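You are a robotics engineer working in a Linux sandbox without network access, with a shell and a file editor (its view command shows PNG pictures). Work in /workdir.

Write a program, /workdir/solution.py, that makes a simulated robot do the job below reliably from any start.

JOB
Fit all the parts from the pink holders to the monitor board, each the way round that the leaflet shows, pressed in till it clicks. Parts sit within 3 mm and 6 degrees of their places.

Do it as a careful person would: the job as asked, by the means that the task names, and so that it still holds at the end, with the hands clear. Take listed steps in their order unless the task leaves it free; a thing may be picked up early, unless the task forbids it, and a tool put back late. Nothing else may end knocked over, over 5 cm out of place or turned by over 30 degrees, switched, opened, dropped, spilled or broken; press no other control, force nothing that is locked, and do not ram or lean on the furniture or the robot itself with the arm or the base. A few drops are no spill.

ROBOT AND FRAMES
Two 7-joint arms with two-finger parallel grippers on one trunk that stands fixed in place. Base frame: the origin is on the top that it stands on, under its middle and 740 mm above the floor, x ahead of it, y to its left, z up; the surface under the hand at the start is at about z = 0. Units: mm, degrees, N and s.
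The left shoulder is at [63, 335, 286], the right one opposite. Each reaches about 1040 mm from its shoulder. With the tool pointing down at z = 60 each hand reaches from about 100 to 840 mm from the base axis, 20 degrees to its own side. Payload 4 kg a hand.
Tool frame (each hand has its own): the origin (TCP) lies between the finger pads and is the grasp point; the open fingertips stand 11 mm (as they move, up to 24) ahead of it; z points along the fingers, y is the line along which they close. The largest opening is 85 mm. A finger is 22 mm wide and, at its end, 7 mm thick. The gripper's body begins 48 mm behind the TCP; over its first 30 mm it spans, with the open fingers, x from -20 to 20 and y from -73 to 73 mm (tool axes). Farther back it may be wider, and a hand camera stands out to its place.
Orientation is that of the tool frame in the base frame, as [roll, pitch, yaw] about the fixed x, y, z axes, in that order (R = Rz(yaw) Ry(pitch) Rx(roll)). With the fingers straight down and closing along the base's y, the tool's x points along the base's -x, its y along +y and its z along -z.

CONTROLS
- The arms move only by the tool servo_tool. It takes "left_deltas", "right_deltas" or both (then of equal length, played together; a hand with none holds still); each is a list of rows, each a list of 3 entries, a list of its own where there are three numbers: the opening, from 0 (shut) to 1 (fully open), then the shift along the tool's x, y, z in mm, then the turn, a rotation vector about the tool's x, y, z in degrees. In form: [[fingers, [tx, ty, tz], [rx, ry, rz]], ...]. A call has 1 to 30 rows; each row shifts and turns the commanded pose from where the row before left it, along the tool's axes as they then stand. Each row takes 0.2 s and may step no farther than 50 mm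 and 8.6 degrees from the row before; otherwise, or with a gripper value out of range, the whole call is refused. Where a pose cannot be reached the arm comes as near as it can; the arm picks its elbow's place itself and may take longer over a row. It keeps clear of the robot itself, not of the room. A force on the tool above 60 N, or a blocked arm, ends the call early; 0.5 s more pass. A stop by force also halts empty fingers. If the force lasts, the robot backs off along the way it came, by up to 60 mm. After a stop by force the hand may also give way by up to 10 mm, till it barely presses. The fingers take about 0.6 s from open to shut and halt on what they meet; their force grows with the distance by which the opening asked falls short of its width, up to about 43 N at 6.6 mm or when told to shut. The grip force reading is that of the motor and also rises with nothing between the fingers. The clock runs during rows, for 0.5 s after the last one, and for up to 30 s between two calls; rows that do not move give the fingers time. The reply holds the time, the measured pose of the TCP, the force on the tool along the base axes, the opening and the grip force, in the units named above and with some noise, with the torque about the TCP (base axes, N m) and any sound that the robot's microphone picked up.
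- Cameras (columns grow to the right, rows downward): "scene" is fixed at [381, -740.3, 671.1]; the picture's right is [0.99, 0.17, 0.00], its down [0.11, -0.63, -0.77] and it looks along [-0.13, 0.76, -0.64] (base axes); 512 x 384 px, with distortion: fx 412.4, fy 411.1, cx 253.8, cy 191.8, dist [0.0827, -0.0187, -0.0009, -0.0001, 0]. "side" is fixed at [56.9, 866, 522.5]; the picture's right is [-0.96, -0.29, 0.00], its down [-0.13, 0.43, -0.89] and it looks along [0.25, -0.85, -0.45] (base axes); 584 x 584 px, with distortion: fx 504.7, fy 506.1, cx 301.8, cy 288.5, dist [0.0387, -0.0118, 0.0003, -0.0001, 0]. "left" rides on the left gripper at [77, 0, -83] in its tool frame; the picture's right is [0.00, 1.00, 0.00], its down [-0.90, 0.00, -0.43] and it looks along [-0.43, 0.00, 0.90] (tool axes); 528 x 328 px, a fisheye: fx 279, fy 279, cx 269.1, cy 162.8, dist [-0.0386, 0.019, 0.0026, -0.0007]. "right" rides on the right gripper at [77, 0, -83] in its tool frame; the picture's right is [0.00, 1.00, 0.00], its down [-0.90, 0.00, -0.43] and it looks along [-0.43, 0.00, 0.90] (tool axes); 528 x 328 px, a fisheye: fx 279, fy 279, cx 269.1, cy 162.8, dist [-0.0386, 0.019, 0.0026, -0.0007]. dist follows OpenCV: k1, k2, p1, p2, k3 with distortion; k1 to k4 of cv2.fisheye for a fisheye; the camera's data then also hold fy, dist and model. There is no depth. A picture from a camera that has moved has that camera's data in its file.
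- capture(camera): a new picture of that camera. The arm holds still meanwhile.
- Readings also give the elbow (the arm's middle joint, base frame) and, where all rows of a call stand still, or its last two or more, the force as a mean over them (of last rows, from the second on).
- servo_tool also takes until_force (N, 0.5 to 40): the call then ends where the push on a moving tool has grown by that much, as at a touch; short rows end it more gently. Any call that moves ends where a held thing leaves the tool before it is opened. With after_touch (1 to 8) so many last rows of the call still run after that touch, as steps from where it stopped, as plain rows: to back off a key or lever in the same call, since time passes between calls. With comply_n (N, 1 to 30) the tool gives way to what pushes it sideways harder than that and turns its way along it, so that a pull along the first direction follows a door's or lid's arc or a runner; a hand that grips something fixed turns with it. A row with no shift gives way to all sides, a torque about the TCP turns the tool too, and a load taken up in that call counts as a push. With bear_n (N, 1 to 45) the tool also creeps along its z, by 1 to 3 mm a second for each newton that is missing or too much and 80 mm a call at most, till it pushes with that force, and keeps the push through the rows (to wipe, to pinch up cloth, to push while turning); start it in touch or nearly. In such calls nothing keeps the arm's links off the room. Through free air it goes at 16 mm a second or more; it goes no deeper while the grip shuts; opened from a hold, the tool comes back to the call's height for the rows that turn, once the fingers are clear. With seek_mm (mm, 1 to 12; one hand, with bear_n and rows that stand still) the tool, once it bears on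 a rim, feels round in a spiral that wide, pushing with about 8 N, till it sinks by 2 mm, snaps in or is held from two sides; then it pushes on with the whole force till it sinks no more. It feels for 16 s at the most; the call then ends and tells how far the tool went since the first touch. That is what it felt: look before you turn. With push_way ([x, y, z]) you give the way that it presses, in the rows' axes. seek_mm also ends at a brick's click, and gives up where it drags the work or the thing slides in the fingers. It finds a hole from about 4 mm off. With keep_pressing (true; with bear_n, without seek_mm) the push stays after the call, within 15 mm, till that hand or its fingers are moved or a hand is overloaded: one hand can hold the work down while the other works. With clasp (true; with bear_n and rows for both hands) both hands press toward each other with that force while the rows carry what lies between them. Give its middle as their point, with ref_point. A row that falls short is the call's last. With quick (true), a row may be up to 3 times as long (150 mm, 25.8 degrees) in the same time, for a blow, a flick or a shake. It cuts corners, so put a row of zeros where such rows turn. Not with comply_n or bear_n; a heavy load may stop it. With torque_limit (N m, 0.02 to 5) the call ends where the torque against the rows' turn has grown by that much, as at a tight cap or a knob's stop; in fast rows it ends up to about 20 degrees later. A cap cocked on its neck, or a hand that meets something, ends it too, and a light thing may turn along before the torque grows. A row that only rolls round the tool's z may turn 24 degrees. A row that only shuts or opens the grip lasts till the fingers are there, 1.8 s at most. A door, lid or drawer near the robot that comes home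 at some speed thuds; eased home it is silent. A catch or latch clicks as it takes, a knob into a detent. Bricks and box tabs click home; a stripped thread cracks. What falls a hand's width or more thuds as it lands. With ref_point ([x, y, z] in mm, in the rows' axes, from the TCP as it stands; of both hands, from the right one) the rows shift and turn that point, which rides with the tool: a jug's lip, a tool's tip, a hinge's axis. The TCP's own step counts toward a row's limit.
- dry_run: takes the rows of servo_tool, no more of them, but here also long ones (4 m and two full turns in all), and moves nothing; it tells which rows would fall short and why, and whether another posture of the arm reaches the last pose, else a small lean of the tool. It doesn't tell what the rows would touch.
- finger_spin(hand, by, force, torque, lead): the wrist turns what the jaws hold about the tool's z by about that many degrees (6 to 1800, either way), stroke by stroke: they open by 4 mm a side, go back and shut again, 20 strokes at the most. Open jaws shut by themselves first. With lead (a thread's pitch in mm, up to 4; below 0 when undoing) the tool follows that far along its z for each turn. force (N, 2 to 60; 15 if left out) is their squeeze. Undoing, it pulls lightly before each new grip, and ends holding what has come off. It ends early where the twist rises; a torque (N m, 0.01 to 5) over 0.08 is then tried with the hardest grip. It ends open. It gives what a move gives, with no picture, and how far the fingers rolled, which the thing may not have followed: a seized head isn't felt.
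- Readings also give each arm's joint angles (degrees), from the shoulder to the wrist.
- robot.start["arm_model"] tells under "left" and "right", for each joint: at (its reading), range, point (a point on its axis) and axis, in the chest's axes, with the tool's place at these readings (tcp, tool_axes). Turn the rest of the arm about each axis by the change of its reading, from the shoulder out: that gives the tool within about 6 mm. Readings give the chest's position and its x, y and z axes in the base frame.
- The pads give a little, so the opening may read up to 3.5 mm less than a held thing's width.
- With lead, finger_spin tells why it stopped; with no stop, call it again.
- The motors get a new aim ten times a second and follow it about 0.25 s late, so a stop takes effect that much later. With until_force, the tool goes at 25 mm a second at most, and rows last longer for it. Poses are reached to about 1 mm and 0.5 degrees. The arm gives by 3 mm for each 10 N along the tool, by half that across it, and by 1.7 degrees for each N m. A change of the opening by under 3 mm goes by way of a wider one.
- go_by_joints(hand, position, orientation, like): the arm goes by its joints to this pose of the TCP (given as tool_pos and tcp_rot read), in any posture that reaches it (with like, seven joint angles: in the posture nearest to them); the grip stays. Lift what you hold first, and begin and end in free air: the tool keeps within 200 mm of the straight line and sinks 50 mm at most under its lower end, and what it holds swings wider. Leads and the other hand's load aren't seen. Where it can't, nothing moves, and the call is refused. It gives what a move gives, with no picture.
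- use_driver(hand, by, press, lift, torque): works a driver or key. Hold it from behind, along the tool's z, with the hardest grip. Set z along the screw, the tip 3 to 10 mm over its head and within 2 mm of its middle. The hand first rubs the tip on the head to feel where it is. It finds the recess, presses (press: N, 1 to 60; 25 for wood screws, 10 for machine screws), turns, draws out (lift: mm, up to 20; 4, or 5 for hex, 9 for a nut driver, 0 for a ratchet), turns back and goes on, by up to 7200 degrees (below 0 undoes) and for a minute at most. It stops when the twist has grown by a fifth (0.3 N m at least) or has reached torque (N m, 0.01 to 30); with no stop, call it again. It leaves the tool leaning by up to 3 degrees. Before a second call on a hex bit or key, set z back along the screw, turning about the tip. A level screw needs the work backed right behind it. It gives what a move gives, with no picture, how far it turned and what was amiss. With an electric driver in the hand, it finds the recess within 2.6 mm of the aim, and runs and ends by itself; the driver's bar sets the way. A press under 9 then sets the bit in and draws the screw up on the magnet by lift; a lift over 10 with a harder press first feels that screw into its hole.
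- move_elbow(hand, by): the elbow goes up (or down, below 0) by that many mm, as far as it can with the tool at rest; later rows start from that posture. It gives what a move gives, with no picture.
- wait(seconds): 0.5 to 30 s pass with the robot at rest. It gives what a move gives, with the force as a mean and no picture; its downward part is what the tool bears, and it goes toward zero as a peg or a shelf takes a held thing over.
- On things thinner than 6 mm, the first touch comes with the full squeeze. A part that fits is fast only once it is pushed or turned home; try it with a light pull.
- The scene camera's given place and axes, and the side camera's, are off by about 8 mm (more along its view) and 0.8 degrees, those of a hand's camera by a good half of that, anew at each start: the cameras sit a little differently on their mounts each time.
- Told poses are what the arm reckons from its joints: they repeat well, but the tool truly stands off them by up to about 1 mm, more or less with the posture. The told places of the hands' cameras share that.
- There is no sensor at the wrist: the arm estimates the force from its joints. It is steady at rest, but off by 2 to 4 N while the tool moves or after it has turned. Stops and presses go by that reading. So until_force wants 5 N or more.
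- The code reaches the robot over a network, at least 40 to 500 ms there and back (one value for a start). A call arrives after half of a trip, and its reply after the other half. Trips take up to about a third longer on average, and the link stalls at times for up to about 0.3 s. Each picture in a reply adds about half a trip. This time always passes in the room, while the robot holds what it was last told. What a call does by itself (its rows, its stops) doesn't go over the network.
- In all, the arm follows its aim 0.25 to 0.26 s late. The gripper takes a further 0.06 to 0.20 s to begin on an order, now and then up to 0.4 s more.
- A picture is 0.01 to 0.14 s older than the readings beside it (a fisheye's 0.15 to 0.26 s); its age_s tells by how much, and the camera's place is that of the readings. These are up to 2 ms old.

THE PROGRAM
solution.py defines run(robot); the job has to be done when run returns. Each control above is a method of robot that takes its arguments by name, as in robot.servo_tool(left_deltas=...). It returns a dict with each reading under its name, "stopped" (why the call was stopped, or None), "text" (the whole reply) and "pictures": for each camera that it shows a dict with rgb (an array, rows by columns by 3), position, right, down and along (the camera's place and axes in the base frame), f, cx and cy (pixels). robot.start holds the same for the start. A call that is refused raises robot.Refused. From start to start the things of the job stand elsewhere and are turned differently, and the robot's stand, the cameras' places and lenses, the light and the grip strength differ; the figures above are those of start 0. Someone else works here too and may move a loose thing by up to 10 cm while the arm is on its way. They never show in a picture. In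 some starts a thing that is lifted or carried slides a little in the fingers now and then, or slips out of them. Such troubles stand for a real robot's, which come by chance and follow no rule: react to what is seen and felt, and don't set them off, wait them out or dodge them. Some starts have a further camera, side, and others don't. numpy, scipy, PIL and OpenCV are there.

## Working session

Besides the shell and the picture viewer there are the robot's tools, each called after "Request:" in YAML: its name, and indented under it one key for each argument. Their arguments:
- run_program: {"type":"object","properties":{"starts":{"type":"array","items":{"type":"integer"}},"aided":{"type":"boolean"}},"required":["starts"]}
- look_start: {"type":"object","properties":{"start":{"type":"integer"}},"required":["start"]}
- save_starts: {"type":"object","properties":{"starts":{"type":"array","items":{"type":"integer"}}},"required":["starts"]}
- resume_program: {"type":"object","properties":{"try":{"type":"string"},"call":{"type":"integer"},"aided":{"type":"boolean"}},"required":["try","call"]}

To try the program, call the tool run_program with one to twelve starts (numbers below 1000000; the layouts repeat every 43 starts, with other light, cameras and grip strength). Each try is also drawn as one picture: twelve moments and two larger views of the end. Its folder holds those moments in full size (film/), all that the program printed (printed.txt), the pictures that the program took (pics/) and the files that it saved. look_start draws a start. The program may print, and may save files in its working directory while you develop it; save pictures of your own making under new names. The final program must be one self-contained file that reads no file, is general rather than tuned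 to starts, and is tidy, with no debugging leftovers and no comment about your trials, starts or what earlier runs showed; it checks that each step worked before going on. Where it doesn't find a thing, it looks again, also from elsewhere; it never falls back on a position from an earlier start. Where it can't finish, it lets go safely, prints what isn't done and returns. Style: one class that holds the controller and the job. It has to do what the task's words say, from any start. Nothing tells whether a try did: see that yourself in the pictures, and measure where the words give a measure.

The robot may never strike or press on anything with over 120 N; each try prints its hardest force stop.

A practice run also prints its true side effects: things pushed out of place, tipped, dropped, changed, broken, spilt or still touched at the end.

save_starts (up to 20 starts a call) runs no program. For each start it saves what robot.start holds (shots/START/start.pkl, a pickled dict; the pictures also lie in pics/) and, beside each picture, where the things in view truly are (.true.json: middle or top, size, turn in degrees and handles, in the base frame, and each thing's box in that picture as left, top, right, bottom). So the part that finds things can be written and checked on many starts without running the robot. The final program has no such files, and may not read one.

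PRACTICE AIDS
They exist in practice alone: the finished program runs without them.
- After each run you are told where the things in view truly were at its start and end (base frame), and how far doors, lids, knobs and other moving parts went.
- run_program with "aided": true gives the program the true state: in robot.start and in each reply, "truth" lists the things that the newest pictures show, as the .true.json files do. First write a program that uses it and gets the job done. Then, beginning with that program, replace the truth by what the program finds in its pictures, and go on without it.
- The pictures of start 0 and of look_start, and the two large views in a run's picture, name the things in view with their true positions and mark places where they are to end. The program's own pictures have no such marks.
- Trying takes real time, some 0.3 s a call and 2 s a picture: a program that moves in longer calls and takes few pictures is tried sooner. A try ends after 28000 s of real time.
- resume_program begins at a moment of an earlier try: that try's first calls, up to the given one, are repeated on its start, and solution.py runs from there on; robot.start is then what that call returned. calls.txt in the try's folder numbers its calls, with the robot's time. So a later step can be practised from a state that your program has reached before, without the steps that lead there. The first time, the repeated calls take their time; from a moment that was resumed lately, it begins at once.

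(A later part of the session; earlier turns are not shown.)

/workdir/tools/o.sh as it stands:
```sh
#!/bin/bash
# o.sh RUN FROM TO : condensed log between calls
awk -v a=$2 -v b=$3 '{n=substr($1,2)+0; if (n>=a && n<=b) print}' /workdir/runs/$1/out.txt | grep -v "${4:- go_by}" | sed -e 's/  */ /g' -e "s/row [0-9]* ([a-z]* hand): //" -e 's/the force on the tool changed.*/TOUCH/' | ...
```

Request:
run_program:
  starts: [37,39,41,43,65,69,73,55,83,51,62,63]
  aided: true

```text
start 37: the program ran to its end; ended at 1447 s after 717 calls; force stops 0; side effects: none; picture: runs/028_start37/film.png
truly, at the start (base frame, mm): cell sensing card middle [295.0, 320.0, 26.0], turned -89.0 degrees; cell sensing card middle [453.0, -212.0, 26.0], turned 87.0 degrees; cell sensing card middle [391.0, -209.0, 26.0], turned -93.0 degrees; purple controller module middle [219.0, 213.0, 15.0], turned 31.0 degrees; display module middle [192.0, 300.0, 12.0], turned -74.0 degrees; red clock module middle [465.0, -340.0, 8.0], turned 132.0 degrees; round black buzzer middle [211.0, -43.0, 11.0], turned -132.0 degrees; silver knob middle [485.0, -98.0, 14.0], turned 115.0 degrees; blue relay middle [152.0, 64.0, 17.0], turned -82.0 degrees; blue relay middle [273.0, -115.0, 22.0], turned -95.0 degrees; red blade fuse middle [254.0, 387.0, 2.0], turned -57.0 degrees; yellow blade fuse middle [478.0, 83.0, 2.0], turned 58.0 degrees; green terminal plug middle [183.0, -201.0, 12.0], turned 33.0 degrees; orange terminal plug middle [460.0, 436.0, 12.0], turned 42.0 degrees; pink parts holder middle [365.0, -168.0, 8.0], turned -93.0 degrees; monitor board leaflet middle [617.0, 55.0, 133.0], turned -90.0 degrees
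truly, at the end (base frame, mm): cell sensing card middle [305.0, 51.0, 36.0], turned -90.0 degrees; cell sensing card middle [361.0, 51.0, 36.0], turned -90.0 degrees; cell sensing card middle [333.0, 52.0, 36.0], turned -90.0 degrees; purple controller module middle [351.0, 127.0, 27.0], turned -90.0 degrees; display module middle [399.0, 115.0, 28.0], turned -90.0 degrees; red clock module middle [397.0, -35.0, 26.0], turned -90.0 degrees; round black buzzer middle [399.0, 9.0, 29.0], turned -90.0 degrees; silver knob middle [399.0, 49.0, 34.0], turned 12.0 degrees; blue relay middle [355.0, 1.0, 34.0], turned -90.0 degrees; blue relay middle [313.0, 1.0, 34.0], turned -89.0 degrees; red blade fuse middle [355.0, -38.0, 28.0], turned -90.0 degrees; yellow blade fuse middle [313.0, -38.0, 28.0], turned -90.0 degrees; green terminal plug middle [305.0, 143.0, 29.0], turned -90.0 degrees; orange terminal plug middle [305.0, 103.0, 28.0], turned -90.0 degrees; yellow banana plug middle [215.0, -466.0, 7.0], turned -90.0 degrees; red banana plug middle [255.0, -436.0, 7.0], turned -90.0 degrees
[377] relay: it slipped out of the fingers
[537] yellow fuse: it slipped out of the fingers
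[547] yellow fuse: the fingers cannot get at it
[717] All parts are fitted.

start 39: the program ran to its end; ended at 2028 s after 894 calls; force stops 0; side effects: none; picture: runs/028_start39/film.png
truly, at the start (base frame, mm): cell sensing card middle [321.0, 324.0, 26.0], turned -91.0 degrees; cell sensing card middle [366.0, -277.0, 26.0], turned 74.0 degrees; cell sensing card middle [306.0, -260.0, 26.0], turned -106.0 degrees; purple controller module middle [322.0, 401.0, 9.0], turned -44.0 degrees; display module middle [445.0, 378.0, 13.0], turned 110.0 degrees; red clock module middle [314.0, -146.0, 12.0], turned -17.0 degrees; round black buzzer middle [473.0, -39.0, 11.0], turned 3.0 degrees; silver knob middle [144.0, 104.0, 9.0], turned 114.0 degrees; blue relay middle [221.0, -40.0, 17.0], turned 177.0 degrees; blue relay middle [220.0, -132.0, 22.0], turned -15.0 degrees; red blade fuse middle [389.0, 391.0, 2.0], turned -177.0 degrees; yellow blade fuse middle [479.0, 91.0, 2.0], turned -90.0 degrees; green terminal plug middle [581.0, -212.0, 12.0], turned -11.0 degrees; orange terminal plug middle [216.0, 182.0, 12.0], turned -64.0 degrees; monitor board leaflet middle [615.0, 35.0, 133.0], turned -90.0 degrees; pink parts holder middle [351.0, 284.0, 8.0], turned -91.0 degrees
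truly, at the end (base frame, mm): cell sensing card middle [304.0, 50.0, 36.0], turned -90.0 degrees; cell sensing card middle [332.0, 51.0, 36.0], turned -90.0 degrees; cell sensing card middle [360.0, 51.0, 36.0], turned -90.0 degrees; purple controller module middle [350.0, 126.0, 28.0], turned -90.0 degrees; display module middle [398.0, 115.0, 28.0], turned -90.0 degrees; red clock module middle [396.0, -35.0, 27.0], turned -90.0 degrees; round black buzzer middle [398.0, 9.0, 29.0], turned -90.0 degrees; silver knob middle [398.0, 49.0, 34.0], turned -145.0 degrees; blue relay middle [354.0, 0.0, 34.0], turned -89.0 degrees; blue relay middle [312.0, 1.0, 34.0], turned -89.0 degrees; red blade fuse middle [354.0, -39.0, 28.0], turned -90.0 degrees; yellow blade fuse middle [312.0, -39.0, 28.0], turned -90.0 degrees; green terminal plug middle [304.0, 142.0, 29.0], turned -90.0 degrees; orange terminal plug middle [304.0, 102.0, 29.0], turned 91.0 degrees; yellow banana plug middle [215.0, -466.0, 7.0], turned -90.0 degrees; red banana plug middle [255.0, -436.0, 7.0], turned -90.0 degrees
[223] controller: it slipped out of the fingers
[242] controller: something is in the way
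[295] controller: something is in the way
[415] clock: the fingers missed it
[437] clock: the fingers missed it
[817] green plug: it slipped out of the fingers
[894] All parts are fitted.

start 41: the program ran to its end; ended at 1782 s after 796 calls; force stops 0; side effects: none; picture: runs/028_start41/film.png
truly, at the start (base frame, mm): cell sensing card middle [275.0, 277.0, 26.0], turned -90.0 degrees; cell sensing card middle [364.0, -259.0, 26.0], turned 91.0 degrees; cell sensing card middle [302.0, -260.0, 26.0], turned -89.0 degrees; purple controller module middle [264.0, 357.0, 9.0], turned 80.0 degrees; display module middle [493.0, 293.0, 10.0], turned 164.0 degrees; red clock module middle [446.0, 10.0, 8.0], turned -95.0 degrees; round black buzzer middle [377.0, 303.0, 16.0], turned -12.0 degrees; silver knob middle [264.0, -331.0, 9.0], turned 4.0 degrees; blue relay middle [414.0, 164.0, 22.0], turned -46.0 degrees; blue relay middle [439.0, -49.0, 17.0], turned 177.0 degrees; red blade fuse middle [191.0, 319.0, 5.0], turned -168.0 degrees; yellow blade fuse middle [96.0, -19.0, 2.0], turned -107.0 degrees; green terminal plug middle [431.0, -118.0, 12.0], turned -76.0 degrees; orange terminal plug middle [377.0, 194.0, 17.0], turned -18.0 degrees; monitor board leaflet middle [567.0, 5.0, 133.0], turned -90.0 degrees; monitor main board middle [305.0, 5.0, 19.0], turned -90.0 degrees
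truly, at the end (base frame, mm): cell sensing card middle [283.0, 1.0, 36.0], turned -90.0 degrees; cell sensing card middle [311.0, 1.0, 36.0], turned -90.0 degrees; cell sensing card middle [255.0, 1.0, 36.0], turned -90.0 degrees; purple controller module middle [301.0, 77.0, 27.0], turned -90.0 degrees; display module middle [349.0, 65.0, 28.0], turned -90.0 degrees; red clock module middle [347.0, -85.0, 26.0], turned -90.0 degrees; round black buzzer middle [349.0, -41.0, 29.0], turned 90.0 degrees; silver knob middle [349.0, -1.0, 34.0], turned 116.0 degrees; blue relay middle [263.0, -49.0, 34.0], turned -89.0 degrees; blue relay middle [305.0, -49.0, 34.0], turned -90.0 degrees; red blade fuse middle [305.0, -88.0, 28.0], turned -90.0 degrees; yellow blade fuse middle [263.0, -88.0, 28.0], turned -90.0 degrees; green terminal plug middle [255.0, 93.0, 29.0], turned 90.0 degrees; orange terminal plug middle [255.0, 53.0, 29.0], turned 90.0 degrees; yellow banana plug middle [165.0, -516.0, 7.0], turned -90.0 degrees; blue banana plug middle [245.0, -509.0, 7.0], turned -90.0 degrees
[309] buzzer: it slipped out of the fingers
[398] knob: it slipped out of the fingers
[417] knob: it slipped out of the fingers
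[471] relay: it slipped out of the fingers
[796] All parts are fitted.

start 43: the program ran to its end; ended at 1623 s after 657 calls; force stops 0; side effects: none; picture: runs/028_start43/film.png
truly, at the start (base frame, mm): cell sensing card middle [325.0, 327.0, 26.0], turned -90.0 degrees; cell sensing card middle [445.0, -203.0, 26.0], turned 94.0 degrees; cell sensing card middle [383.0, -207.0, 26.0], turned -86.0 degrees; purple controller module middle [369.0, 388.0, 9.0], turned 174.0 degrees; display module middle [543.0, 358.0, 10.0], turned 76.0 degrees; red clock module middle [481.0, -312.0, 8.0], turned 143.0 degrees; round black buzzer middle [179.0, 123.0, 11.0], turned 69.0 degrees; silver knob middle [356.0, -340.0, 9.0], turned 100.0 degrees; blue relay middle [185.0, 228.0, 17.0], turned 148.0 degrees; blue relay middle [285.0, -198.0, 22.0], turned -101.0 degrees; red blade fuse middle [68.0, 178.0, 2.0], turned -32.0 degrees; yellow blade fuse middle [475.0, 107.0, 2.0], turned 157.0 degrees; green terminal plug middle [482.0, -213.0, 17.0], turned -99.0 degrees; orange terminal plug middle [469.0, 154.0, 12.0], turned -16.0 degrees; monitor board leaflet middle [607.0, 52.0, 133.0], turned -88.0 degrees; monitor main board middle [355.0, 55.0, 19.0], turned -90.0 degrees
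truly, at the end (base frame, mm): cell sensing card middle [304.0, 51.0, 36.0], turned -90.0 degrees; cell sensing card middle [360.0, 51.0, 36.0], turned -90.0 degrees; cell sensing card middle [332.0, 51.0, 36.0], turned -90.0 degrees; purple controller module middle [351.0, 127.0, 27.0], turned -90.0 degrees; display module middle [399.0, 115.0, 28.0], turned -90.0 degrees; red clock module middle [396.0, -35.0, 26.0], turned -90.0 degrees; round black buzzer middle [398.0, 9.0, 29.0], turned 90.0 degrees; silver knob middle [398.0, 49.0, 34.0], turned 125.0 degrees; blue relay middle [354.0, 1.0, 34.0], turned -89.0 degrees; blue relay middle [312.0, 1.0, 34.0], turned -89.0 degrees; red blade fuse middle [354.0, -38.0, 28.0], turned -90.0 degrees; yellow blade fuse middle [312.0, -39.0, 28.0], turned -90.0 degrees; green terminal plug middle [305.0, 142.0, 29.0], turned -90.0 degrees; orange terminal plug middle [305.0, 103.0, 29.0], turned 90.0 degrees; yellow banana plug middle [215.0, -466.0, 7.0], turned -90.0 degrees; red banana plug middle [255.0, -436.0, 7.0], turned -90.0 degrees
[657] All parts are fitted.

start 65: the program ran to its end; ended at 1680 s after 785 calls; force stops 0; side effects: none; picture: runs/028_start65/film.png
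truly, at the start (base frame, mm): cell sensing card middle [336.0, 316.0, 26.0], turned -92.0 degrees; cell sensing card middle [445.0, -217.0, 26.0], turned 90.0 degrees; cell sensing card middle [383.0, -217.0, 26.0], turned -90.0 degrees; purple controller module middle [206.0, 402.0, 9.0], turned 82.0 degrees; display module middle [452.0, 402.0, 10.0], turned 180.0 degrees; red clock module middle [206.0, 39.0, 8.0], turned 26.0 degrees; round black buzzer middle [480.0, 256.0, 16.0], turned -68.0 degrees; silver knob middle [371.0, -93.0, 11.0], turned 169.0 degrees; blue relay middle [332.0, 435.0, 17.0], turned -165.0 degrees; blue relay middle [622.0, -190.0, 17.0], turned -55.0 degrees; red blade fuse middle [157.0, 338.0, 2.0], turned -6.0 degrees; yellow blade fuse middle [467.0, -288.0, 2.0], turned -61.0 degrees; green terminal plug middle [311.0, -83.0, 6.0], turned -176.0 degrees; orange terminal plug middle [473.0, 121.0, 12.0], turned -156.0 degrees; monitor main board middle [355.0, 55.0, 19.0], turned -90.0 degrees; monitor board leaflet middle [611.0, 67.0, 133.0], turned -90.0 degrees
truly, at the end (base frame, mm): cell sensing card middle [305.0, 51.0, 36.0], turned -90.0 degrees; cell sensing card middle [361.0, 52.0, 36.0], turned -90.0 degrees; cell sensing card middle [333.0, 51.0, 36.0], turned -90.0 degrees; purple controller module middle [351.0, 127.0, 27.0], turned -90.0 degrees; display module middle [399.0, 115.0, 28.0], turned -90.0 degrees; red clock module middle [397.0, -35.0, 26.0], turned -90.0 degrees; round black buzzer middle [399.0, 9.0, 29.0], turned -90.0 degrees; silver knob middle [399.0, 49.0, 34.0], turned -11.0 degrees; blue relay middle [313.0, 1.0, 34.0], turned -90.0 degrees; blue relay middle [355.0, 1.0, 34.0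], turned -90.0 degrees; red blade fuse middle [355.0, -38.0, 28.0], turned -90.0 degrees; yellow blade fuse middle [313.0, -38.0, 28.0], turned 90.0 degrees; green terminal plug middle [305.0, 144.0, 29.0], turned -90.0 degrees; orange terminal plug middle [305.0, 103.0, 28.0], turned 91.0 degrees; yellow banana plug middle [215.0, -466.0, 7.0], turned -90.0 degrees; red banana plug middle [255.0, -436.0, 7.0], turned -90.0 degrees
[258] clock: the fingers missed it
[279] clock: it slipped out of the fingers
[299] clock: the fingers missed it
[785] All parts are fitted.

start 69: the program ran to its end; ended at 1645 s after 756 calls; force stops 0; side effects: none; picture: runs/028_start69/film.png
truly, at the start (base frame, mm): cell sensing card middle [268.0, 266.0, 26.0], turned -90.0 degrees; cell sensing card middle [395.0, -267.0, 26.0], turned 90.0 degrees; cell sensing card middle [333.0, -267.0, 26.0], turned -90.0 degrees; purple controller module middle [217.0, 369.0, 9.0], turned -145.0 degrees; display module middle [145.0, 56.0, 10.0], turned -22.0 degrees; red clock module middle [132.0, -156.0, 8.0], turned -160.0 degrees; round black buzzer middle [369.0, 139.0, 13.0], turned -166.0 degrees; silver knob middle [251.0, -180.0, 14.0], turned 11.0 degrees; blue relay middle [322.0, 367.0, 17.0], turned -15.0 degrees; blue relay middle [322.0, -375.0, 17.0], turned -6.0 degrees; red blade fuse middle [579.0, 217.0, 2.0], turned 82.0 degrees; yellow blade fuse middle [78.0, -229.0, 2.0], turned -24.0 degrees; green terminal plug middle [130.0, -22.0, 12.0], turned 7.0 degrees; orange terminal plug middle [426.0, 4.0, 12.0], turned -31.0 degrees; monitor board leaflet middle [555.0, -79.0, 133.0], turned -90.0 degrees; monitor main board middle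 [305.0, 5.0, 19.0], turned -90.0 degrees
truly, at the end (base frame, mm): cell sensing card middle [282.0, 3.0, 36.0], turned -91.0 degrees; cell sensing card middle [310.0, 2.0, 36.0], turned -91.0 degrees; cell sensing card middle [254.0, 3.0, 36.0], turned -91.0 degrees; purple controller module middle [301.0, 79.0, 27.0], turned -91.0 degrees; display module middle [349.0, 66.0, 28.0], turned -91.0 degrees; red clock module middle [345.0, -84.0, 26.0], turned -91.0 degrees; round black buzzer middle [347.0, -40.0, 29.0], turned 89.0 degrees; silver knob middle [348.0, 0.0, 34.0], turned -80.0 degrees; blue relay middle [261.0, -46.0, 35.0], turned -90.0 degrees; blue relay middle [303.0, -48.0, 34.0], turned -90.0 degrees; red blade fuse middle [303.0, -86.0, 28.0], turned -91.0 degrees; yellow blade fuse middle [261.0, -86.0, 28.0], turned 89.0 degrees; green terminal plug middle [256.0, 95.0, 29.0], turned 90.0 degrees; orange terminal plug middle [255.0, 55.0, 29.0], turned -91.0 degrees; yellow banana plug middle [165.0, -516.0, 7.0], turned -90.0 degrees; blue banana plug middle [245.0, -509.0, 7.0], turned -90.0 degrees
truly, parts that move: door lever turns from 0 (shut) to 40 (open) degrees: -0 at the start, -0 to -0 on the way, -0 at the end
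[317] clock: it is in its socket but has not clicked
[756] All parts are fitted.

start 73: the program ran to its end; ended at 1400 s after 665 calls; force stops 0; side effects: none; picture: runs/028_start73/film.png
truly, at the start (base frame, mm): cell sensing card middle [332.0, 313.0, 26.0], turned -88.0 degrees; cell sensing card middle [432.0, -218.0, 26.0], turned 86.0 degrees; cell sensing card middle [371.0, -214.0, 26.0], turned -94.0 degrees; purple controller module middle [465.0, 409.0, 9.0], turned -102.0 degrees; display module middle [286.0, 397.0, 10.0], turned -179.0 degrees; red clock module middle [269.0, -327.0, 8.0], turned 170.0 degrees; round black buzzer middle [181.0, 138.0, 11.0], turned -76.0 degrees; silver knob middle [172.0, -40.0, 9.0], turned -91.0 degrees; blue relay middle [470.0, 36.0, 17.0], turned 131.0 degrees; blue relay middle [196.0, 90.0, 17.0], turned 139.0 degrees; red blade fuse middle [174.0, 323.0, 2.0], turned 99.0 degrees; yellow blade fuse middle [291.0, -236.0, 7.0], turned 101.0 degrees; green terminal plug middle [177.0, 8.0, 12.0], turned -110.0 degrees; orange terminal plug middle [468.0, 145.0, 12.0], turned -3.0 degrees; monitor main board middle [355.0, 55.0, 19.0], turned -90.0 degrees; door lever middle [772.0, 711.0, 281.0], turned to -0.0 degrees (shut 0.0, open 40.0)
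truly, at the end (base frame, mm): cell sensing card middle [302.0, 51.0, 36.0], turned -91.0 degrees; cell sensing card middle [358.0, 50.0, 36.0], turned -91.0 degrees; cell sensing card middle [330.0, 51.0, 36.0], turned -91.0 degrees; purple controller module middle [349.0, 126.0, 27.0], turned -91.0 degrees; display module middle [397.0, 114.0, 28.0], turned -91.0 degrees; red clock module middle [392.0, -37.0, 26.0], turned -91.0 degrees; round black buzzer middle [395.0, 8.0, 29.0], turned -91.0 degrees; silver knob middle [396.0, 48.0, 34.0], turned -147.0 degrees; blue relay middle [351.0, 1.0, 34.0], turned -90.0 degrees; blue relay middle [309.0, 0.0, 34.0], turned -91.0 degrees; red blade fuse middle [350.0, -39.0, 28.0], turned -91.0 degrees; yellow blade fuse middle [308.0, -38.0, 29.0], turned 89.0 degrees; green terminal plug middle [303.0, 144.0, 29.0], turned -90.0 degrees; orange terminal plug middle [303.0, 103.0, 29.0], turned 89.0 degrees; yellow banana plug middle [215.0, -467.0, 7.0], turned -90.0 degrees; red banana plug middle [255.0, -437.0, 7.0], turned -90.0 degrees
truly, parts that move: door lever turns from 0 (shut) to 40 (open) degrees: -0 at the start, -0 to -0 on the way, -0 at the end
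[464] red fuse: it is not where it was
[665] All parts are fitted.

start 55: the program ran to its end; ended at 1425 s after 651 calls; force stops 0; side effects: none; picture: runs/028_start55/film.png
truly, at the start (base frame, mm): cell sensing card middle [254.0, 279.0, 26.0], turned -91.0 degrees; cell sensing card middle [404.0, -260.0, 26.0], turned 94.0 degrees; cell sensing card middle [342.0, -263.0, 26.0], turned -86.0 degrees; purple controller module middle [430.0, 61.0, 9.0], turned 63.0 degrees; display module middle [153.0, 189.0, 12.0], turned 42.0 degrees; red clock module middle [11.0, -164.0, 8.0], turned 70.0 degrees; round black buzzer middle [129.0, -139.0, 11.0], turned 164.0 degrees; silver knob middle [378.0, -204.0, 14.0], turned 92.0 degrees; blue relay middle [159.0, -89.0, 17.0], turned -61.0 degrees; blue relay middle [126.0, -184.0, 17.0], turned 42.0 degrees; red blade fuse middle [330.0, 143.0, 2.0], turned -167.0 degrees; yellow blade fuse middle [91.0, -32.0, 2.0], turned -133.0 degrees; green terminal plug middle [250.0, -296.0, 17.0], turned 25.0 degrees; orange terminal plug middle [202.0, 313.0, 17.0], turned -114.0 degrees; monitor board leaflet middle [567.0, 5.0, 133.0], turned -90.0 degrees; pink parts holder middle [312.0, -225.0, 8.0], turned -86.0 degrees
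truly, at the end (base frame, mm): cell sensing card middle [282.0, 2.0, 36.0], turned -90.0 degrees; cell sensing card middle [310.0, 1.0, 36.0], turned -90.0 degrees; cell sensing card middle [254.0, 1.0, 36.0], turned -90.0 degrees; purple controller module middle [301.0, 77.0, 27.0], turned -90.0 degrees; display module middle [349.0, 65.0, 28.0], turned -90.0 degrees; red clock module middle [346.0, -85.0, 26.0], turned -90.0 degrees; round black buzzer middle [348.0, -41.0, 29.0], turned -90.0 degrees; silver knob middle [348.0, -1.0, 34.0], turned 117.0 degrees; blue relay middle [262.0, -49.0, 34.0], turned -90.0 degrees; blue relay middle [304.0, -49.0, 34.0], turned -90.0 degrees; red blade fuse middle [304.0, -88.0, 28.0], turned -90.0 degrees; yellow blade fuse middle [262.0, -88.0, 28.0], turned -90.0 degrees; green terminal plug middle [255.0, 93.0, 29.0], turned 90.0 degrees; orange terminal plug middle [254.0, 53.0, 29.0], turned 91.0 degrees; yellow banana plug middle [165.0, -517.0, 7.0], turned -90.0 degrees; blue banana plug middle [245.0, -510.0, 7.0], turned -90.0 degrees
[651] All parts are fitted.

start 83: the program ran to its end; ended at 1714 s after 780 calls; force stops 0; side effects: none; picture: runs/028_start83/film.png
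truly, at the start (base frame, mm): cell sensing card middle [275.0, 277.0, 26.0], turned -90.0 degrees; cell sensing card middle [409.0, -283.0, 26.0], turned 88.0 degrees; cell sensing card middle [347.0, -281.0, 26.0], turned -92.0 degrees; purple controller module middle [119.0, 208.0, 9.0], turned 34.0 degrees; display module middle [306.0, 356.0, 10.0], turned 70.0 degrees; red clock module middle [280.0, -275.0, 16.0], turned -9.0 degrees; round black buzzer middle [428.0, 15.0, 11.0], turned 31.0 degrees; silver knob middle [88.0, -45.0, 9.0], turned 30.0 degrees; blue relay middle [233.0, 220.0, 22.0], turned 148.0 degrees; blue relay middle [108.0, -163.0, 17.0], turned -118.0 degrees; red blade fuse middle [313.0, 234.0, 7.0], turned -90.0 degrees; yellow blade fuse middle [142.0, -72.0, 2.0], turned -35.0 degrees; green terminal plug middle [266.0, -171.0, 17.0], turned -133.0 degrees; orange terminal plug middle [100.0, 2.0, 12.0], turned -154.0 degrees; monitor board leaflet middle [567.0, 5.0, 133.0], turned -90.0 degrees; monitor main board middle [305.0, 5.0, 19.0], turned -90.0 degrees
truly, at the end (base frame, mm): cell sensing card middle [281.0, 3.0, 36.0], turned -91.0 degrees; cell sensing card middle [309.0, 2.0, 36.0], turned -91.0 degrees; cell sensing card middle [253.0, 4.0, 36.0], turned -91.0 degrees; purple controller module middle [300.0, 78.0, 27.0], turned -91.0 degrees; display module middle [348.0, 66.0, 28.0], turned -91.0 degrees; red clock module middle [344.0, -84.0, 27.0], turned -91.0 degrees; round black buzzer middle [347.0, -40.0, 29.0], turned -91.0 degrees; silver knob middle [347.0, 0.0, 34.0], turned -15.0 degrees; blue relay middle [260.0, -47.0, 34.0], turned -90.0 degrees; blue relay middle [302.0, -48.0, 34.0],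 turned -90.0 degrees; red blade fuse middle [302.0, -87.0, 28.0], turned -91.0 degrees; yellow blade fuse middle [260.0, -86.0, 28.0], turned -91.0 degrees; green terminal plug middle [254.0, 95.0, 29.0], turned 90.0 degrees; orange terminal plug middle [254.0, 55.0, 29.0], turned 89.0 degrees; yellow banana plug middle [165.0, -516.0, 7.0], turned -90.0 degrees; blue banana plug middle [245.0, -509.0, 7.0], turned -90.0 degrees
[188] display: it slipped out of the fingers
[310] buzzer: it is not where it was
[352] buzzer: it is not where it was
[780] All parts are fitted.

start 51: the program ran to its end; ended at 2412 s after 1155 calls; force stops 0; side effects: none; picture: runs/028_start51/film.png
truly, at the start (base frame, mm): cell sensing card middle [325.0, 327.0, 26.0], turned -90.0 degrees; cell sensing card middle [399.0, -256.0, 26.0], turned 83.0 degrees; cell sensing card middle [337.0, -249.0, 26.0], turned -97.0 degrees; purple controller module middle [391.0, 420.0, 9.0], turned -13.0 degrees; display module middle [245.0, 375.0, 10.0], turned -141.0 degrees; red clock module middle [189.0, -149.0, 12.0], turned 130.0 degrees; round black buzzer middle [163.0, 291.0, 11.0], turned -121.0 degrees; silver knob middle [194.0, -52.0, 9.0], turned 29.0 degrees; blue relay middle [499.0, 344.0, 17.0], turned 1.0 degrees; blue relay middle [516.0, -208.0, 17.0], turned 21.0 degrees; red blade fuse middle [210.0, 132.0, 2.0], turned 7.0 degrees; yellow blade fuse middle [367.0, -176.0, 7.0], turned 108.0 degrees; green terminal plug middle [226.0, 9.0, 12.0], turned 57.0 degrees; orange terminal plug middle [389.0, 353.0, 17.0], turned 72.0 degrees; monitor main board middle [355.0, 55.0, 19.0], turned -90.0 degrees; monitor board leaflet middle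 [608.0, 53.0, 133.0], turned -92.0 degrees
truly, at the end (base frame, mm): cell sensing card middle [305.0, 51.0, 36.0], turned -90.0 degrees; cell sensing card middle [361.0, 51.0, 36.0], turned -90.0 degrees; cell sensing card middle [333.0, 51.0, 36.0], turned -90.0 degrees; purple controller module middle [351.0, 127.0, 27.0], turned -90.0 degrees; display module middle [399.0, 115.0, 28.0], turned -90.0 degrees; red clock module middle [397.0, -35.0, 27.0], turned -90.0 degrees; round black buzzer middle [399.0, 9.0, 29.0], turned 90.0 degrees; silver knob middle [399.0, 49.0, 34.0], turned 41.0 degrees; blue relay middle [313.0, 0.0, 34.0], turned -90.0 degrees; blue relay middle [355.0, 1.0, 34.0], turned -91.0 degrees; red blade fuse middle [337.0, -86.0, 10.0], turned 21.0 degrees; yellow blade fuse middle [367.0, -176.0, 7.0], turned 108.0 degrees; green terminal plug middle [226.0, 9.0, 12.0], turned 57.0 degrees; orange terminal plug middle [389.0, 353.0, 17.0], turned 72.0 degrees; yellow banana plug middle [215.0, -467.0, 7.0], turned -90.0 degrees; red banana plug middle [255.0, -437.0, 7.0], turned -90.0 degrees
truly, parts that move: door lever turns from 0 (shut) to 40 (open) degrees: -0 at the start, -0 to -0 on the way, -0 at the end
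[82] card: it slipped out of the fingers
[119] card: it is not where it was
[319] controller: it slipped out of the fingers
[467] knob: it is not where it was
[631] red fuse: something is in the way
[691] red fuse: it slipped out of the fingers
[717] red fuse: it slipped out of the fingers
[727] red fuse: it is not where it was
[758] red fuse: it is not in sight
[790] red fuse: it is not in sight
[822] red fuse: it is not in sight
[864] red fuse: it is not where it was
[897] red fuse: it is not in sight
[938] red fuse: it is not where it was
[980] red fuse: it is not where it was
[1022] red fuse: it is not where it was
[1055] red fuse: it is not in sight
[1088] red fuse: it is not in sight
[1120] red fuse: it is not in sight
[1153] red fuse: it is not in sight
[1155] Not fitted: red fuse, yellow fuse, orange plug, green plug.

start 62: the program ran to its end; ended at 1686 s after 712 calls; force stops 0; side effects: none; picture: runs/028_start62/film.png
truly, at the start (base frame, mm): cell sensing card middle [333.0, 270.0, 26.0], turned -87.0 degrees; cell sensing card middle [446.0, -266.0, 26.0], turned 89.0 degrees; cell sensing card middle [384.0, -265.0, 26.0], turned -91.0 degrees; purple controller module middle [236.0, 318.0, 12.0], turned 104.0 degrees; display module middle [443.0, 371.0, 10.0], turned 0.0 degrees; red clock module middle [187.0, 86.0, 8.0], turned 34.0 degrees; round black buzzer middle [269.0, 374.0, 11.0], turned -177.0 degrees; silver knob middle [546.0, -347.0, 9.0], turned 165.0 degrees; blue relay middle [149.0, 179.0, 17.0], turned 173.0 degrees; blue relay middle [210.0, -108.0, 17.0], turned -156.0 degrees; red blade fuse middle [190.0, 146.0, 2.0], turned -11.0 degrees; yellow blade fuse middle [200.0, -174.0, 2.0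], turned 5.0 degrees; green terminal plug middle [306.0, -229.0, 17.0], turned 60.0 degrees; orange terminal plug middle [489.0, 95.0, 12.0], turned -169.0 degrees; monitor main board middle [355.0, 5.0, 19.0], turned -90.0 degrees; monitor board leaflet middle [617.0, 5.0, 133.0], turned -90.0 degrees
truly, at the end (base frame, mm): cell sensing card middle [304.0, 1.0, 36.0], turned -89.0 degrees; cell sensing card middle [360.0, 1.0, 36.0], turned -89.0 degrees; cell sensing card middle [332.0, 1.0, 36.0], turned -89.0 degrees; purple controller module middle [349.0, 77.0, 27.0], turned -89.0 degrees; display module middle [397.0, 65.0, 28.0], turned -89.0 degrees; red clock module middle [397.0, -85.0, 26.0], turned -89.0 degrees; round black buzzer middle [398.0, -41.0, 29.0], turned 91.0 degrees; silver knob middle [398.0, -1.0, 34.0], turned -159.0 degrees; blue relay middle [313.0, -50.0, 34.0], turned -90.0 degrees; blue relay middle [355.0, -49.0, 34.0], turned -89.0 degrees; red blade fuse middle [355.0, -88.0, 28.0], turned -89.0 degrees; yellow blade fuse middle [313.0, -89.0, 28.0], turned 91.0 degrees; green terminal plug middle [303.0, 92.0, 29.0], turned 91.0 degrees; orange terminal plug middle [303.0, 52.0, 29.0], turned -90.0 degrees; yellow banana plug middle [215.0, -516.0, 7.0], turned -90.0 degrees; red banana plug middle [255.0, -486.0, 7.0], turned -90.0 degrees
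[261] clock: the fingers missed it
[281] clock: the fingers missed it
[331] buzzer: it is not where it was
[373] buzzer: the arm finds no way
[712] All parts are fitted.

start 63: the program ran to its end; ended at 1981 s after 915 calls; force stops 0; side effects: none; picture: runs/028_start63/film.png
truly, at the start (base frame, mm): cell sensing card middle [286.0, 267.0, 26.0], turned -88.0 degrees; cell sensing card middle [395.0, -267.0, 26.0], turned 90.0 degrees; cell sensing card middle [333.0, -267.0, 26.0], turned -90.0 degrees; purple controller module middle [195.0, 188.0, 12.0], turned 155.0 degrees; display module middle [66.0, 221.0, 10.0], turned -161.0 degrees; red clock module middle [448.0, -345.0, 8.0], turned -48.0 degrees; round black buzzer middle [207.0, 343.0, 11.0], turned -156.0 degrees; silver knob middle [318.0, -209.0, 14.0], turned 25.0 degrees; blue relay middle [391.0, 347.0, 17.0], turned -64.0 degrees; blue relay middle [57.0, -169.0, 17.0], turned -75.0 degrees; red blade fuse middle [113.0, 67.0, 2.0], turned -149.0 degrees; yellow blade fuse middle [472.0, -253.0, 2.0], turned 160.0 degrees; green terminal plug middle [157.0, -80.0, 12.0], turned -33.0 degrees; orange terminal plug middle [163.0, -9.0, 12.0], turned -55.0 degrees; monitor board leaflet middle [567.0, 5.0, 133.0], turned -90.0 degrees; monitor main board middle [305.0, 5.0, 19.0], turned -90.0 degrees
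truly, at the end (base frame, mm): cell sensing card middle [255.0, 2.0, 36.0], turned -90.0 degrees; cell sensing card middle [311.0, 1.0, 36.0], turned -90.0 degrees; cell sensing card middle [283.0, 1.0, 36.0], turned -90.0 degrees; purple controller module middle [301.0, 78.0, 27.0], turned -90.0 degrees; display module middle [349.0, 65.0, 28.0], turned -90.0 degrees; red clock module middle [346.0, -85.0, 26.0], turned -90.0 degrees; round black buzzer middle [349.0, -41.0, 29.0], turned -90.0 degrees; silver knob middle [349.0, -1.0, 34.0], turned 73.0 degrees; blue relay middle [262.0, -48.0, 34.0], turned -89.0 degrees; blue relay middle [304.0, -49.0, 34.0], turned -90.0 degrees; red blade fuse middle [304.0, -87.0, 28.0], turned -90.0 degrees; yellow blade fuse middle [262.0, -88.0, 28.0], turned 90.0 degrees; green terminal plug middle [255.0, 94.0, 29.0], turned 91.0 degrees; orange terminal plug middle [255.0, 54.0, 28.0], turned -90.0 degrees; yellow banana plug middle [165.0, -516.0, 7.0], turned -90.0 degrees; blue banana plug middle [245.0, -509.0, 7.0], turned -90.0 degrees
truly, parts that move: door lever turns from 0 (shut) to 40 (open) degrees: -0 at the start, -0 to -0 on the way, -0 at the end
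[84] card: it slipped out of the fingers
[324] clock: it slipped out of the fingers
[725] orange plug: it slipped out of the fingers
[795] orange plug: it does not show clearly between the fingers
[915] All parts are fitted.
```

```bash
cd /workdir; tools/py tools/fin.py $(ls runs | grep ^028) | cut -c1-200; tools/o.sh 028_start51 606 730 | grep -v "servo . t " | grep -v "refit_board" | cut -c1-185
```

```text
028_start37 14 | buzzer [0.0, 0.0, 0.5, 3.0, -0.0]
028_start39 14 | controller [0.7, -0.3, 1.4, 1.0, 0.0] | buzzer [0.0, 0.0, 0.5, 3.0, -0.0]
028_start41 14 | green plug [0.4, 0.0, 0.3, 3.0, 0.0]
028_start43 14 | relay [-0.5, 0.0, 0.0, 3.0, 1.0] | green plug [1.4, 1.0, 0.3, 3.0, -0.0]
028_start51 11 | clock [0.0, 0.0, 1.0, 3.0, 0.0] | red fuse [2.0, -1.0, 48.5, 5.0, -0.0]
028_start55 14 | 
028_start62 14 | card [-0.8, -0.2, 0.0, 3.0, 0.0] | green plug [0.5, 0.5, 0.3, 3.0, 0.0]
028_start63 14 | 
028_start65 14 | 
028_start69 14 | relay [-1.8, -0.1, 1.0, 4.0, 1.0]
028_start73 14 | relay [0.2, -0.1, 0.0, 3.0, 0.0] | yellow fuse [-0.2, -0.4, 1.5, 0.0, 0.0]
028_start83 14 | card [-1.0, -0.1, 0.0, 3.0, 0.0]
[606] servo l {'until_force': 6} t 1314.5 [312.6, -0.5, 53.1] F [0.6, -1.0, -1.0] op 15.6 21.9 TOUCH
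[607] servo l {'bear_n': 9, 'push_way': [0.04, 0.01, 1.0]} t 1316.8 [312.6, -0.3, 51.9] F [-1.7, 1.4, 7.7] op 15.6 21.9 [-1.48, 1.47, 7.85] 
[608] servo l {'bear_n': 14, 'push_way': [0.04, 0.01, 1.0]} t 1319.0 [312.7, -0.4, 48.1] F [-1.8, 4.0, 14.0] op 15.6 21.7 [-1.68, 3.49, 12.25] HEARD snap 
[608] press True off [-0. -0.3 -0.2] 9.0s
[612] track relay q 1.05 e 0.59 [313. -1.8 34.9] yaw -90.4 tilt 3 | err [ 0. -1.8 0.9] yaw -90.0 tilt 2 moved [1.4 0.1 1. ] [-0.1 3.2 -0.3] 0.1s
[612] ===== 10 red fuse real 1279 s
[623] fit_part red fuse q 1.18 e 0.68 [210.3 130.3 2. ] yaw -173.1 tilt 90 | err [ 0.3 -1.7 0. ] yaw 7.0 tilt 88 0.4s
[623] choose_grip direct True left cost 7.5 w 18 lean -30.0 tilts 60 30 open 33.0 tip [-0. -8.3 9.6] to [354.9 -39. 17.6] 0.5s
[628] track red fuse q 1.19 e 0.62 [209.9 130.8 2. ] yaw -173.0 tilt 90 | err [-0.1 -1.2 0. ] yaw 7.0 tilt 88 moved [ 0.3 -0. -0.5] [-0. -0.1 -0. ] 0.1s
[629] servo l {'until_force': 7} t 1355.3 [212.4, 109.5, 52.2] F [1.3, 1.2, -2.2] op 32.5 0.0 
[630] servo l {'until_force': 7} t 1357.5 [212.6, 110.0, 26.7] F [-0.7, -0.4, 0.4] op 32.9 0.0 TOUCH
[631] servo l {'until_force': 7} t 1358.6 [212.6, 109.9, 25.9] F [1.1, -1.2, 1.4] op 32.9 0.1 TOUCH
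[631] !! red fuse: something is in the way
[631] ===== 10 red fuse real 1300 s
[665] fit_part green plug q 0.85 e 0.53 [225.7 8.8 11.3] yaw -123.8 tilt 0 | err [-0.3 -0.2 -0.7] yaw 57.0 tilt 0 0.5s
[665] spot_part green plug q 0.85 e 0.53 [225.7 8.8 11.3] yaw -123.8 tilt 0 | err [-0.3 -0.2 -0.7] yaw 57.0 tilt 0 1.6s
[665] fit_part orange plug q 0.99 e 0.70 [389.1 351.5 16.3] yaw -109.9 tilt 0 | err [ 0.1 -1.5 -0.7] yaw 72.0 tilt 0 0.6s
[665] spot_part orange plug q 0.99 e 0.70 [389.1 351.5 16.3] yaw -109.9 tilt 0 | err [ 0.1 -1.5 -0.7] yaw 72.0 tilt 0 1.6s
[665] fit_part red fuse q 1.06 e 0.72 [210.4 130.3 2. ] yaw -172.9 tilt 90 | err [ 0.4 -1.7 0. ] yaw 7.0 tilt 88 0.6s
[665] spot_part red fuse q 1.06 e 0.72 [210.4 130.3 2. ] yaw -172.9 tilt 90 | err [ 0.4 -1.7 0. ] yaw 7.0 tilt 88 1.7s
[665] fit_part yellow fuse q 1.20 e 0.66 [ 366.4 -175.9 7. ] yaw 107.4 tilt 90 | err [-0.6 0.1 -0. ] yaw 108.0 tilt 88 0.5s
[665] spot_part yellow fuse q 1.20 e 0.66 [ 366.4 -175.9 7. ] yaw 107.4 tilt 90 | err [-0.6 0.1 -0. ] yaw 108.0 tilt 88 1.5s
[665] survey leaflet [514.1 56.2] holders [array([355.3, 285.5]), array([ 314. , -204.9])] parts 4 48.4s
[674] fit_part red fuse q 1.24 e 0.71 [210. 131.6 2. ] yaw 6.5 tilt 90 | err [-0. -0.4 0. ] yaw 7.0 tilt 88 0.3s
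[674] choose_grip direct True right cost 8.6 w 18 lean -37.5 tilts 52 38 open 33.0 tip [-0. -7.7 10.9] to [355.6 -39.5 17.6] 0.3s
[680] track red fuse q 1.19 e 0.60 [210.4 131.5 2. ] yaw -173.1 tilt 90 | err [ 0.4 -0.5 0. ] yaw 7.0 tilt 88 moved [-0.5 0. 0.2] [ 0. -0.4 -0. ] 0.0s
[681] servo r {'until_force': 7} t 1461.7 [213.1, 111.1, 55.0] F [-1.7, 1.0, 2.0] op 33.2 0.0 
[682] servo r {'until_force': 7} t 1464.0 [213.2, 110.0, 24.5] F [0.4, -2.5, -0.8] op 33.2 0.0 
[683] servo r {'until_force': 5} t 1466.3 [213.6, 110.8, 22.7] F [0.5, 1.8, 0.4] op 33.2 0.3 TOUCH
[690] track red fuse q 0.37 e 0.57 [355.8 -39.6 76. ] yaw 89.9 tilt 9 | err [1.8 0.4 0. ] yaw -90.0 tilt 5 moved [-0.6 -0.4 -0.5] [8.9 0.2 0.1] 0.1s
[691] servo r {'until_force': 7} t 1487.8 [374.2, -39.2, 76.0] F [-1.0, 0.1, -1.5] op 14.8 0.0 the held thing left the tool; the commanded pose is now the 
[691] !! red fuse: it slipped out of the fingers
[691] ===== 10 red fuse real 1389 s
[703] track red fuse q 0.32 e 0.45 [352.8 -37.5 23. ] yaw -89.2 tilt 0 | err [ 8.8 15.5 5. ] yaw 128.0 tilt 88 moved [-0.3 -1.4 -4.1] [0.1 0.3 0.8] 0.1s
[703] fit_part red fuse q 1.16 e 0.54 [343.4 -52.9 17.6] yaw -50.0 tilt 90 | err [-0.6 0.1 -0.4] yaw 128.0 tilt 88 0.5s
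[703] spot_part red fuse q 1.16 e 0.54 [343.4 -52.9 17.6] yaw -50.0 tilt 90 | err [-0.6 0.1 -0.4] yaw 128.0 tilt 88 0.8s
[703] choose_grip direct True left cost 11.6 w 18 lean -37.5 tilts 52 38 open 23.0 tip [-0. -7.7 10.9] to [354.2 -37.8 17.6] 0.4s
[710] track red fuse q 1.34 e 0.62 [344.3 -53.3 17.6] yaw 129.7 tilt 90 | err [ 0.3 -0.3 -0.4] yaw 128.0 tilt 88 moved [-0.8 -0. -0.4] [0. 0.3 0. ] 0.0s
[711] servo l {'until_force': 7} t 1525.9 [328.5, -66.5, 70.1] F [0.1, -0.5, 2.7] op 23.2 0.1 
[712] servo l {'until_force': 7} t 1528.0 [328.1, -67.0, 40.2] F [-0.5, 0.4, -1.5] op 23.2 0.0 
[713] servo l {'until_force': 5} t 1530.2 [328.2, -67.1, 38.5] F [0.4, 0.6, 0.3] op 23.2 0.4 TOUCH
[717] !! red fuse: it slipped out of the fingers
[717] ===== 10 red fuse real 1422 s
[727] fit_part red fuse q 0.63 e 0.63 [336.8 -87.1 9.5] yaw 20.5 tilt 180 | err [-0.2 -1.1 -0.5] yaw 21.0 tilt 180 0.2s
[727] fit_part red fuse q 0.38 e 0.32 [ 338.3 -257. 9.3] yaw 158.1 tilt 90 | err [ 1.3 -171. -0.7] yaw 21.0 tilt 180 0.2s
[727] fit_part red fuse q 0.45 e 0.39 [ 398.7 -268.7 9.5] yaw -94.0 tilt 180 | err [ 61.7 -182.7 -0.5] yaw 21.0 tilt 180 0.2s
[727] fit_part red fuse q 0.40 e 0.38 [355.9 -38.6 27.1] yaw -89.5 tilt 180 | err [18.9 47.4 17.1] yaw 21.0 tilt 180 0.8s
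[727] fit_part red fuse q 0.37 e 0.35 [354.2 -38.6 25.1] yaw 99.5 tilt 180 | err [17.2 47.4 15.1] yaw 21.0 tilt 180 0.5s
[727] spot_part red fuse q 0.63 e 0.63 [336.8 -87.1 9.5] yaw 20.5 tilt 180 | err [-0.2 -1.1 -0.5] yaw 21.0 tilt 180 2.1s
[727] !! red fuse: it is not where it was
[727] ===== 10 red fuse real 1436 s
```

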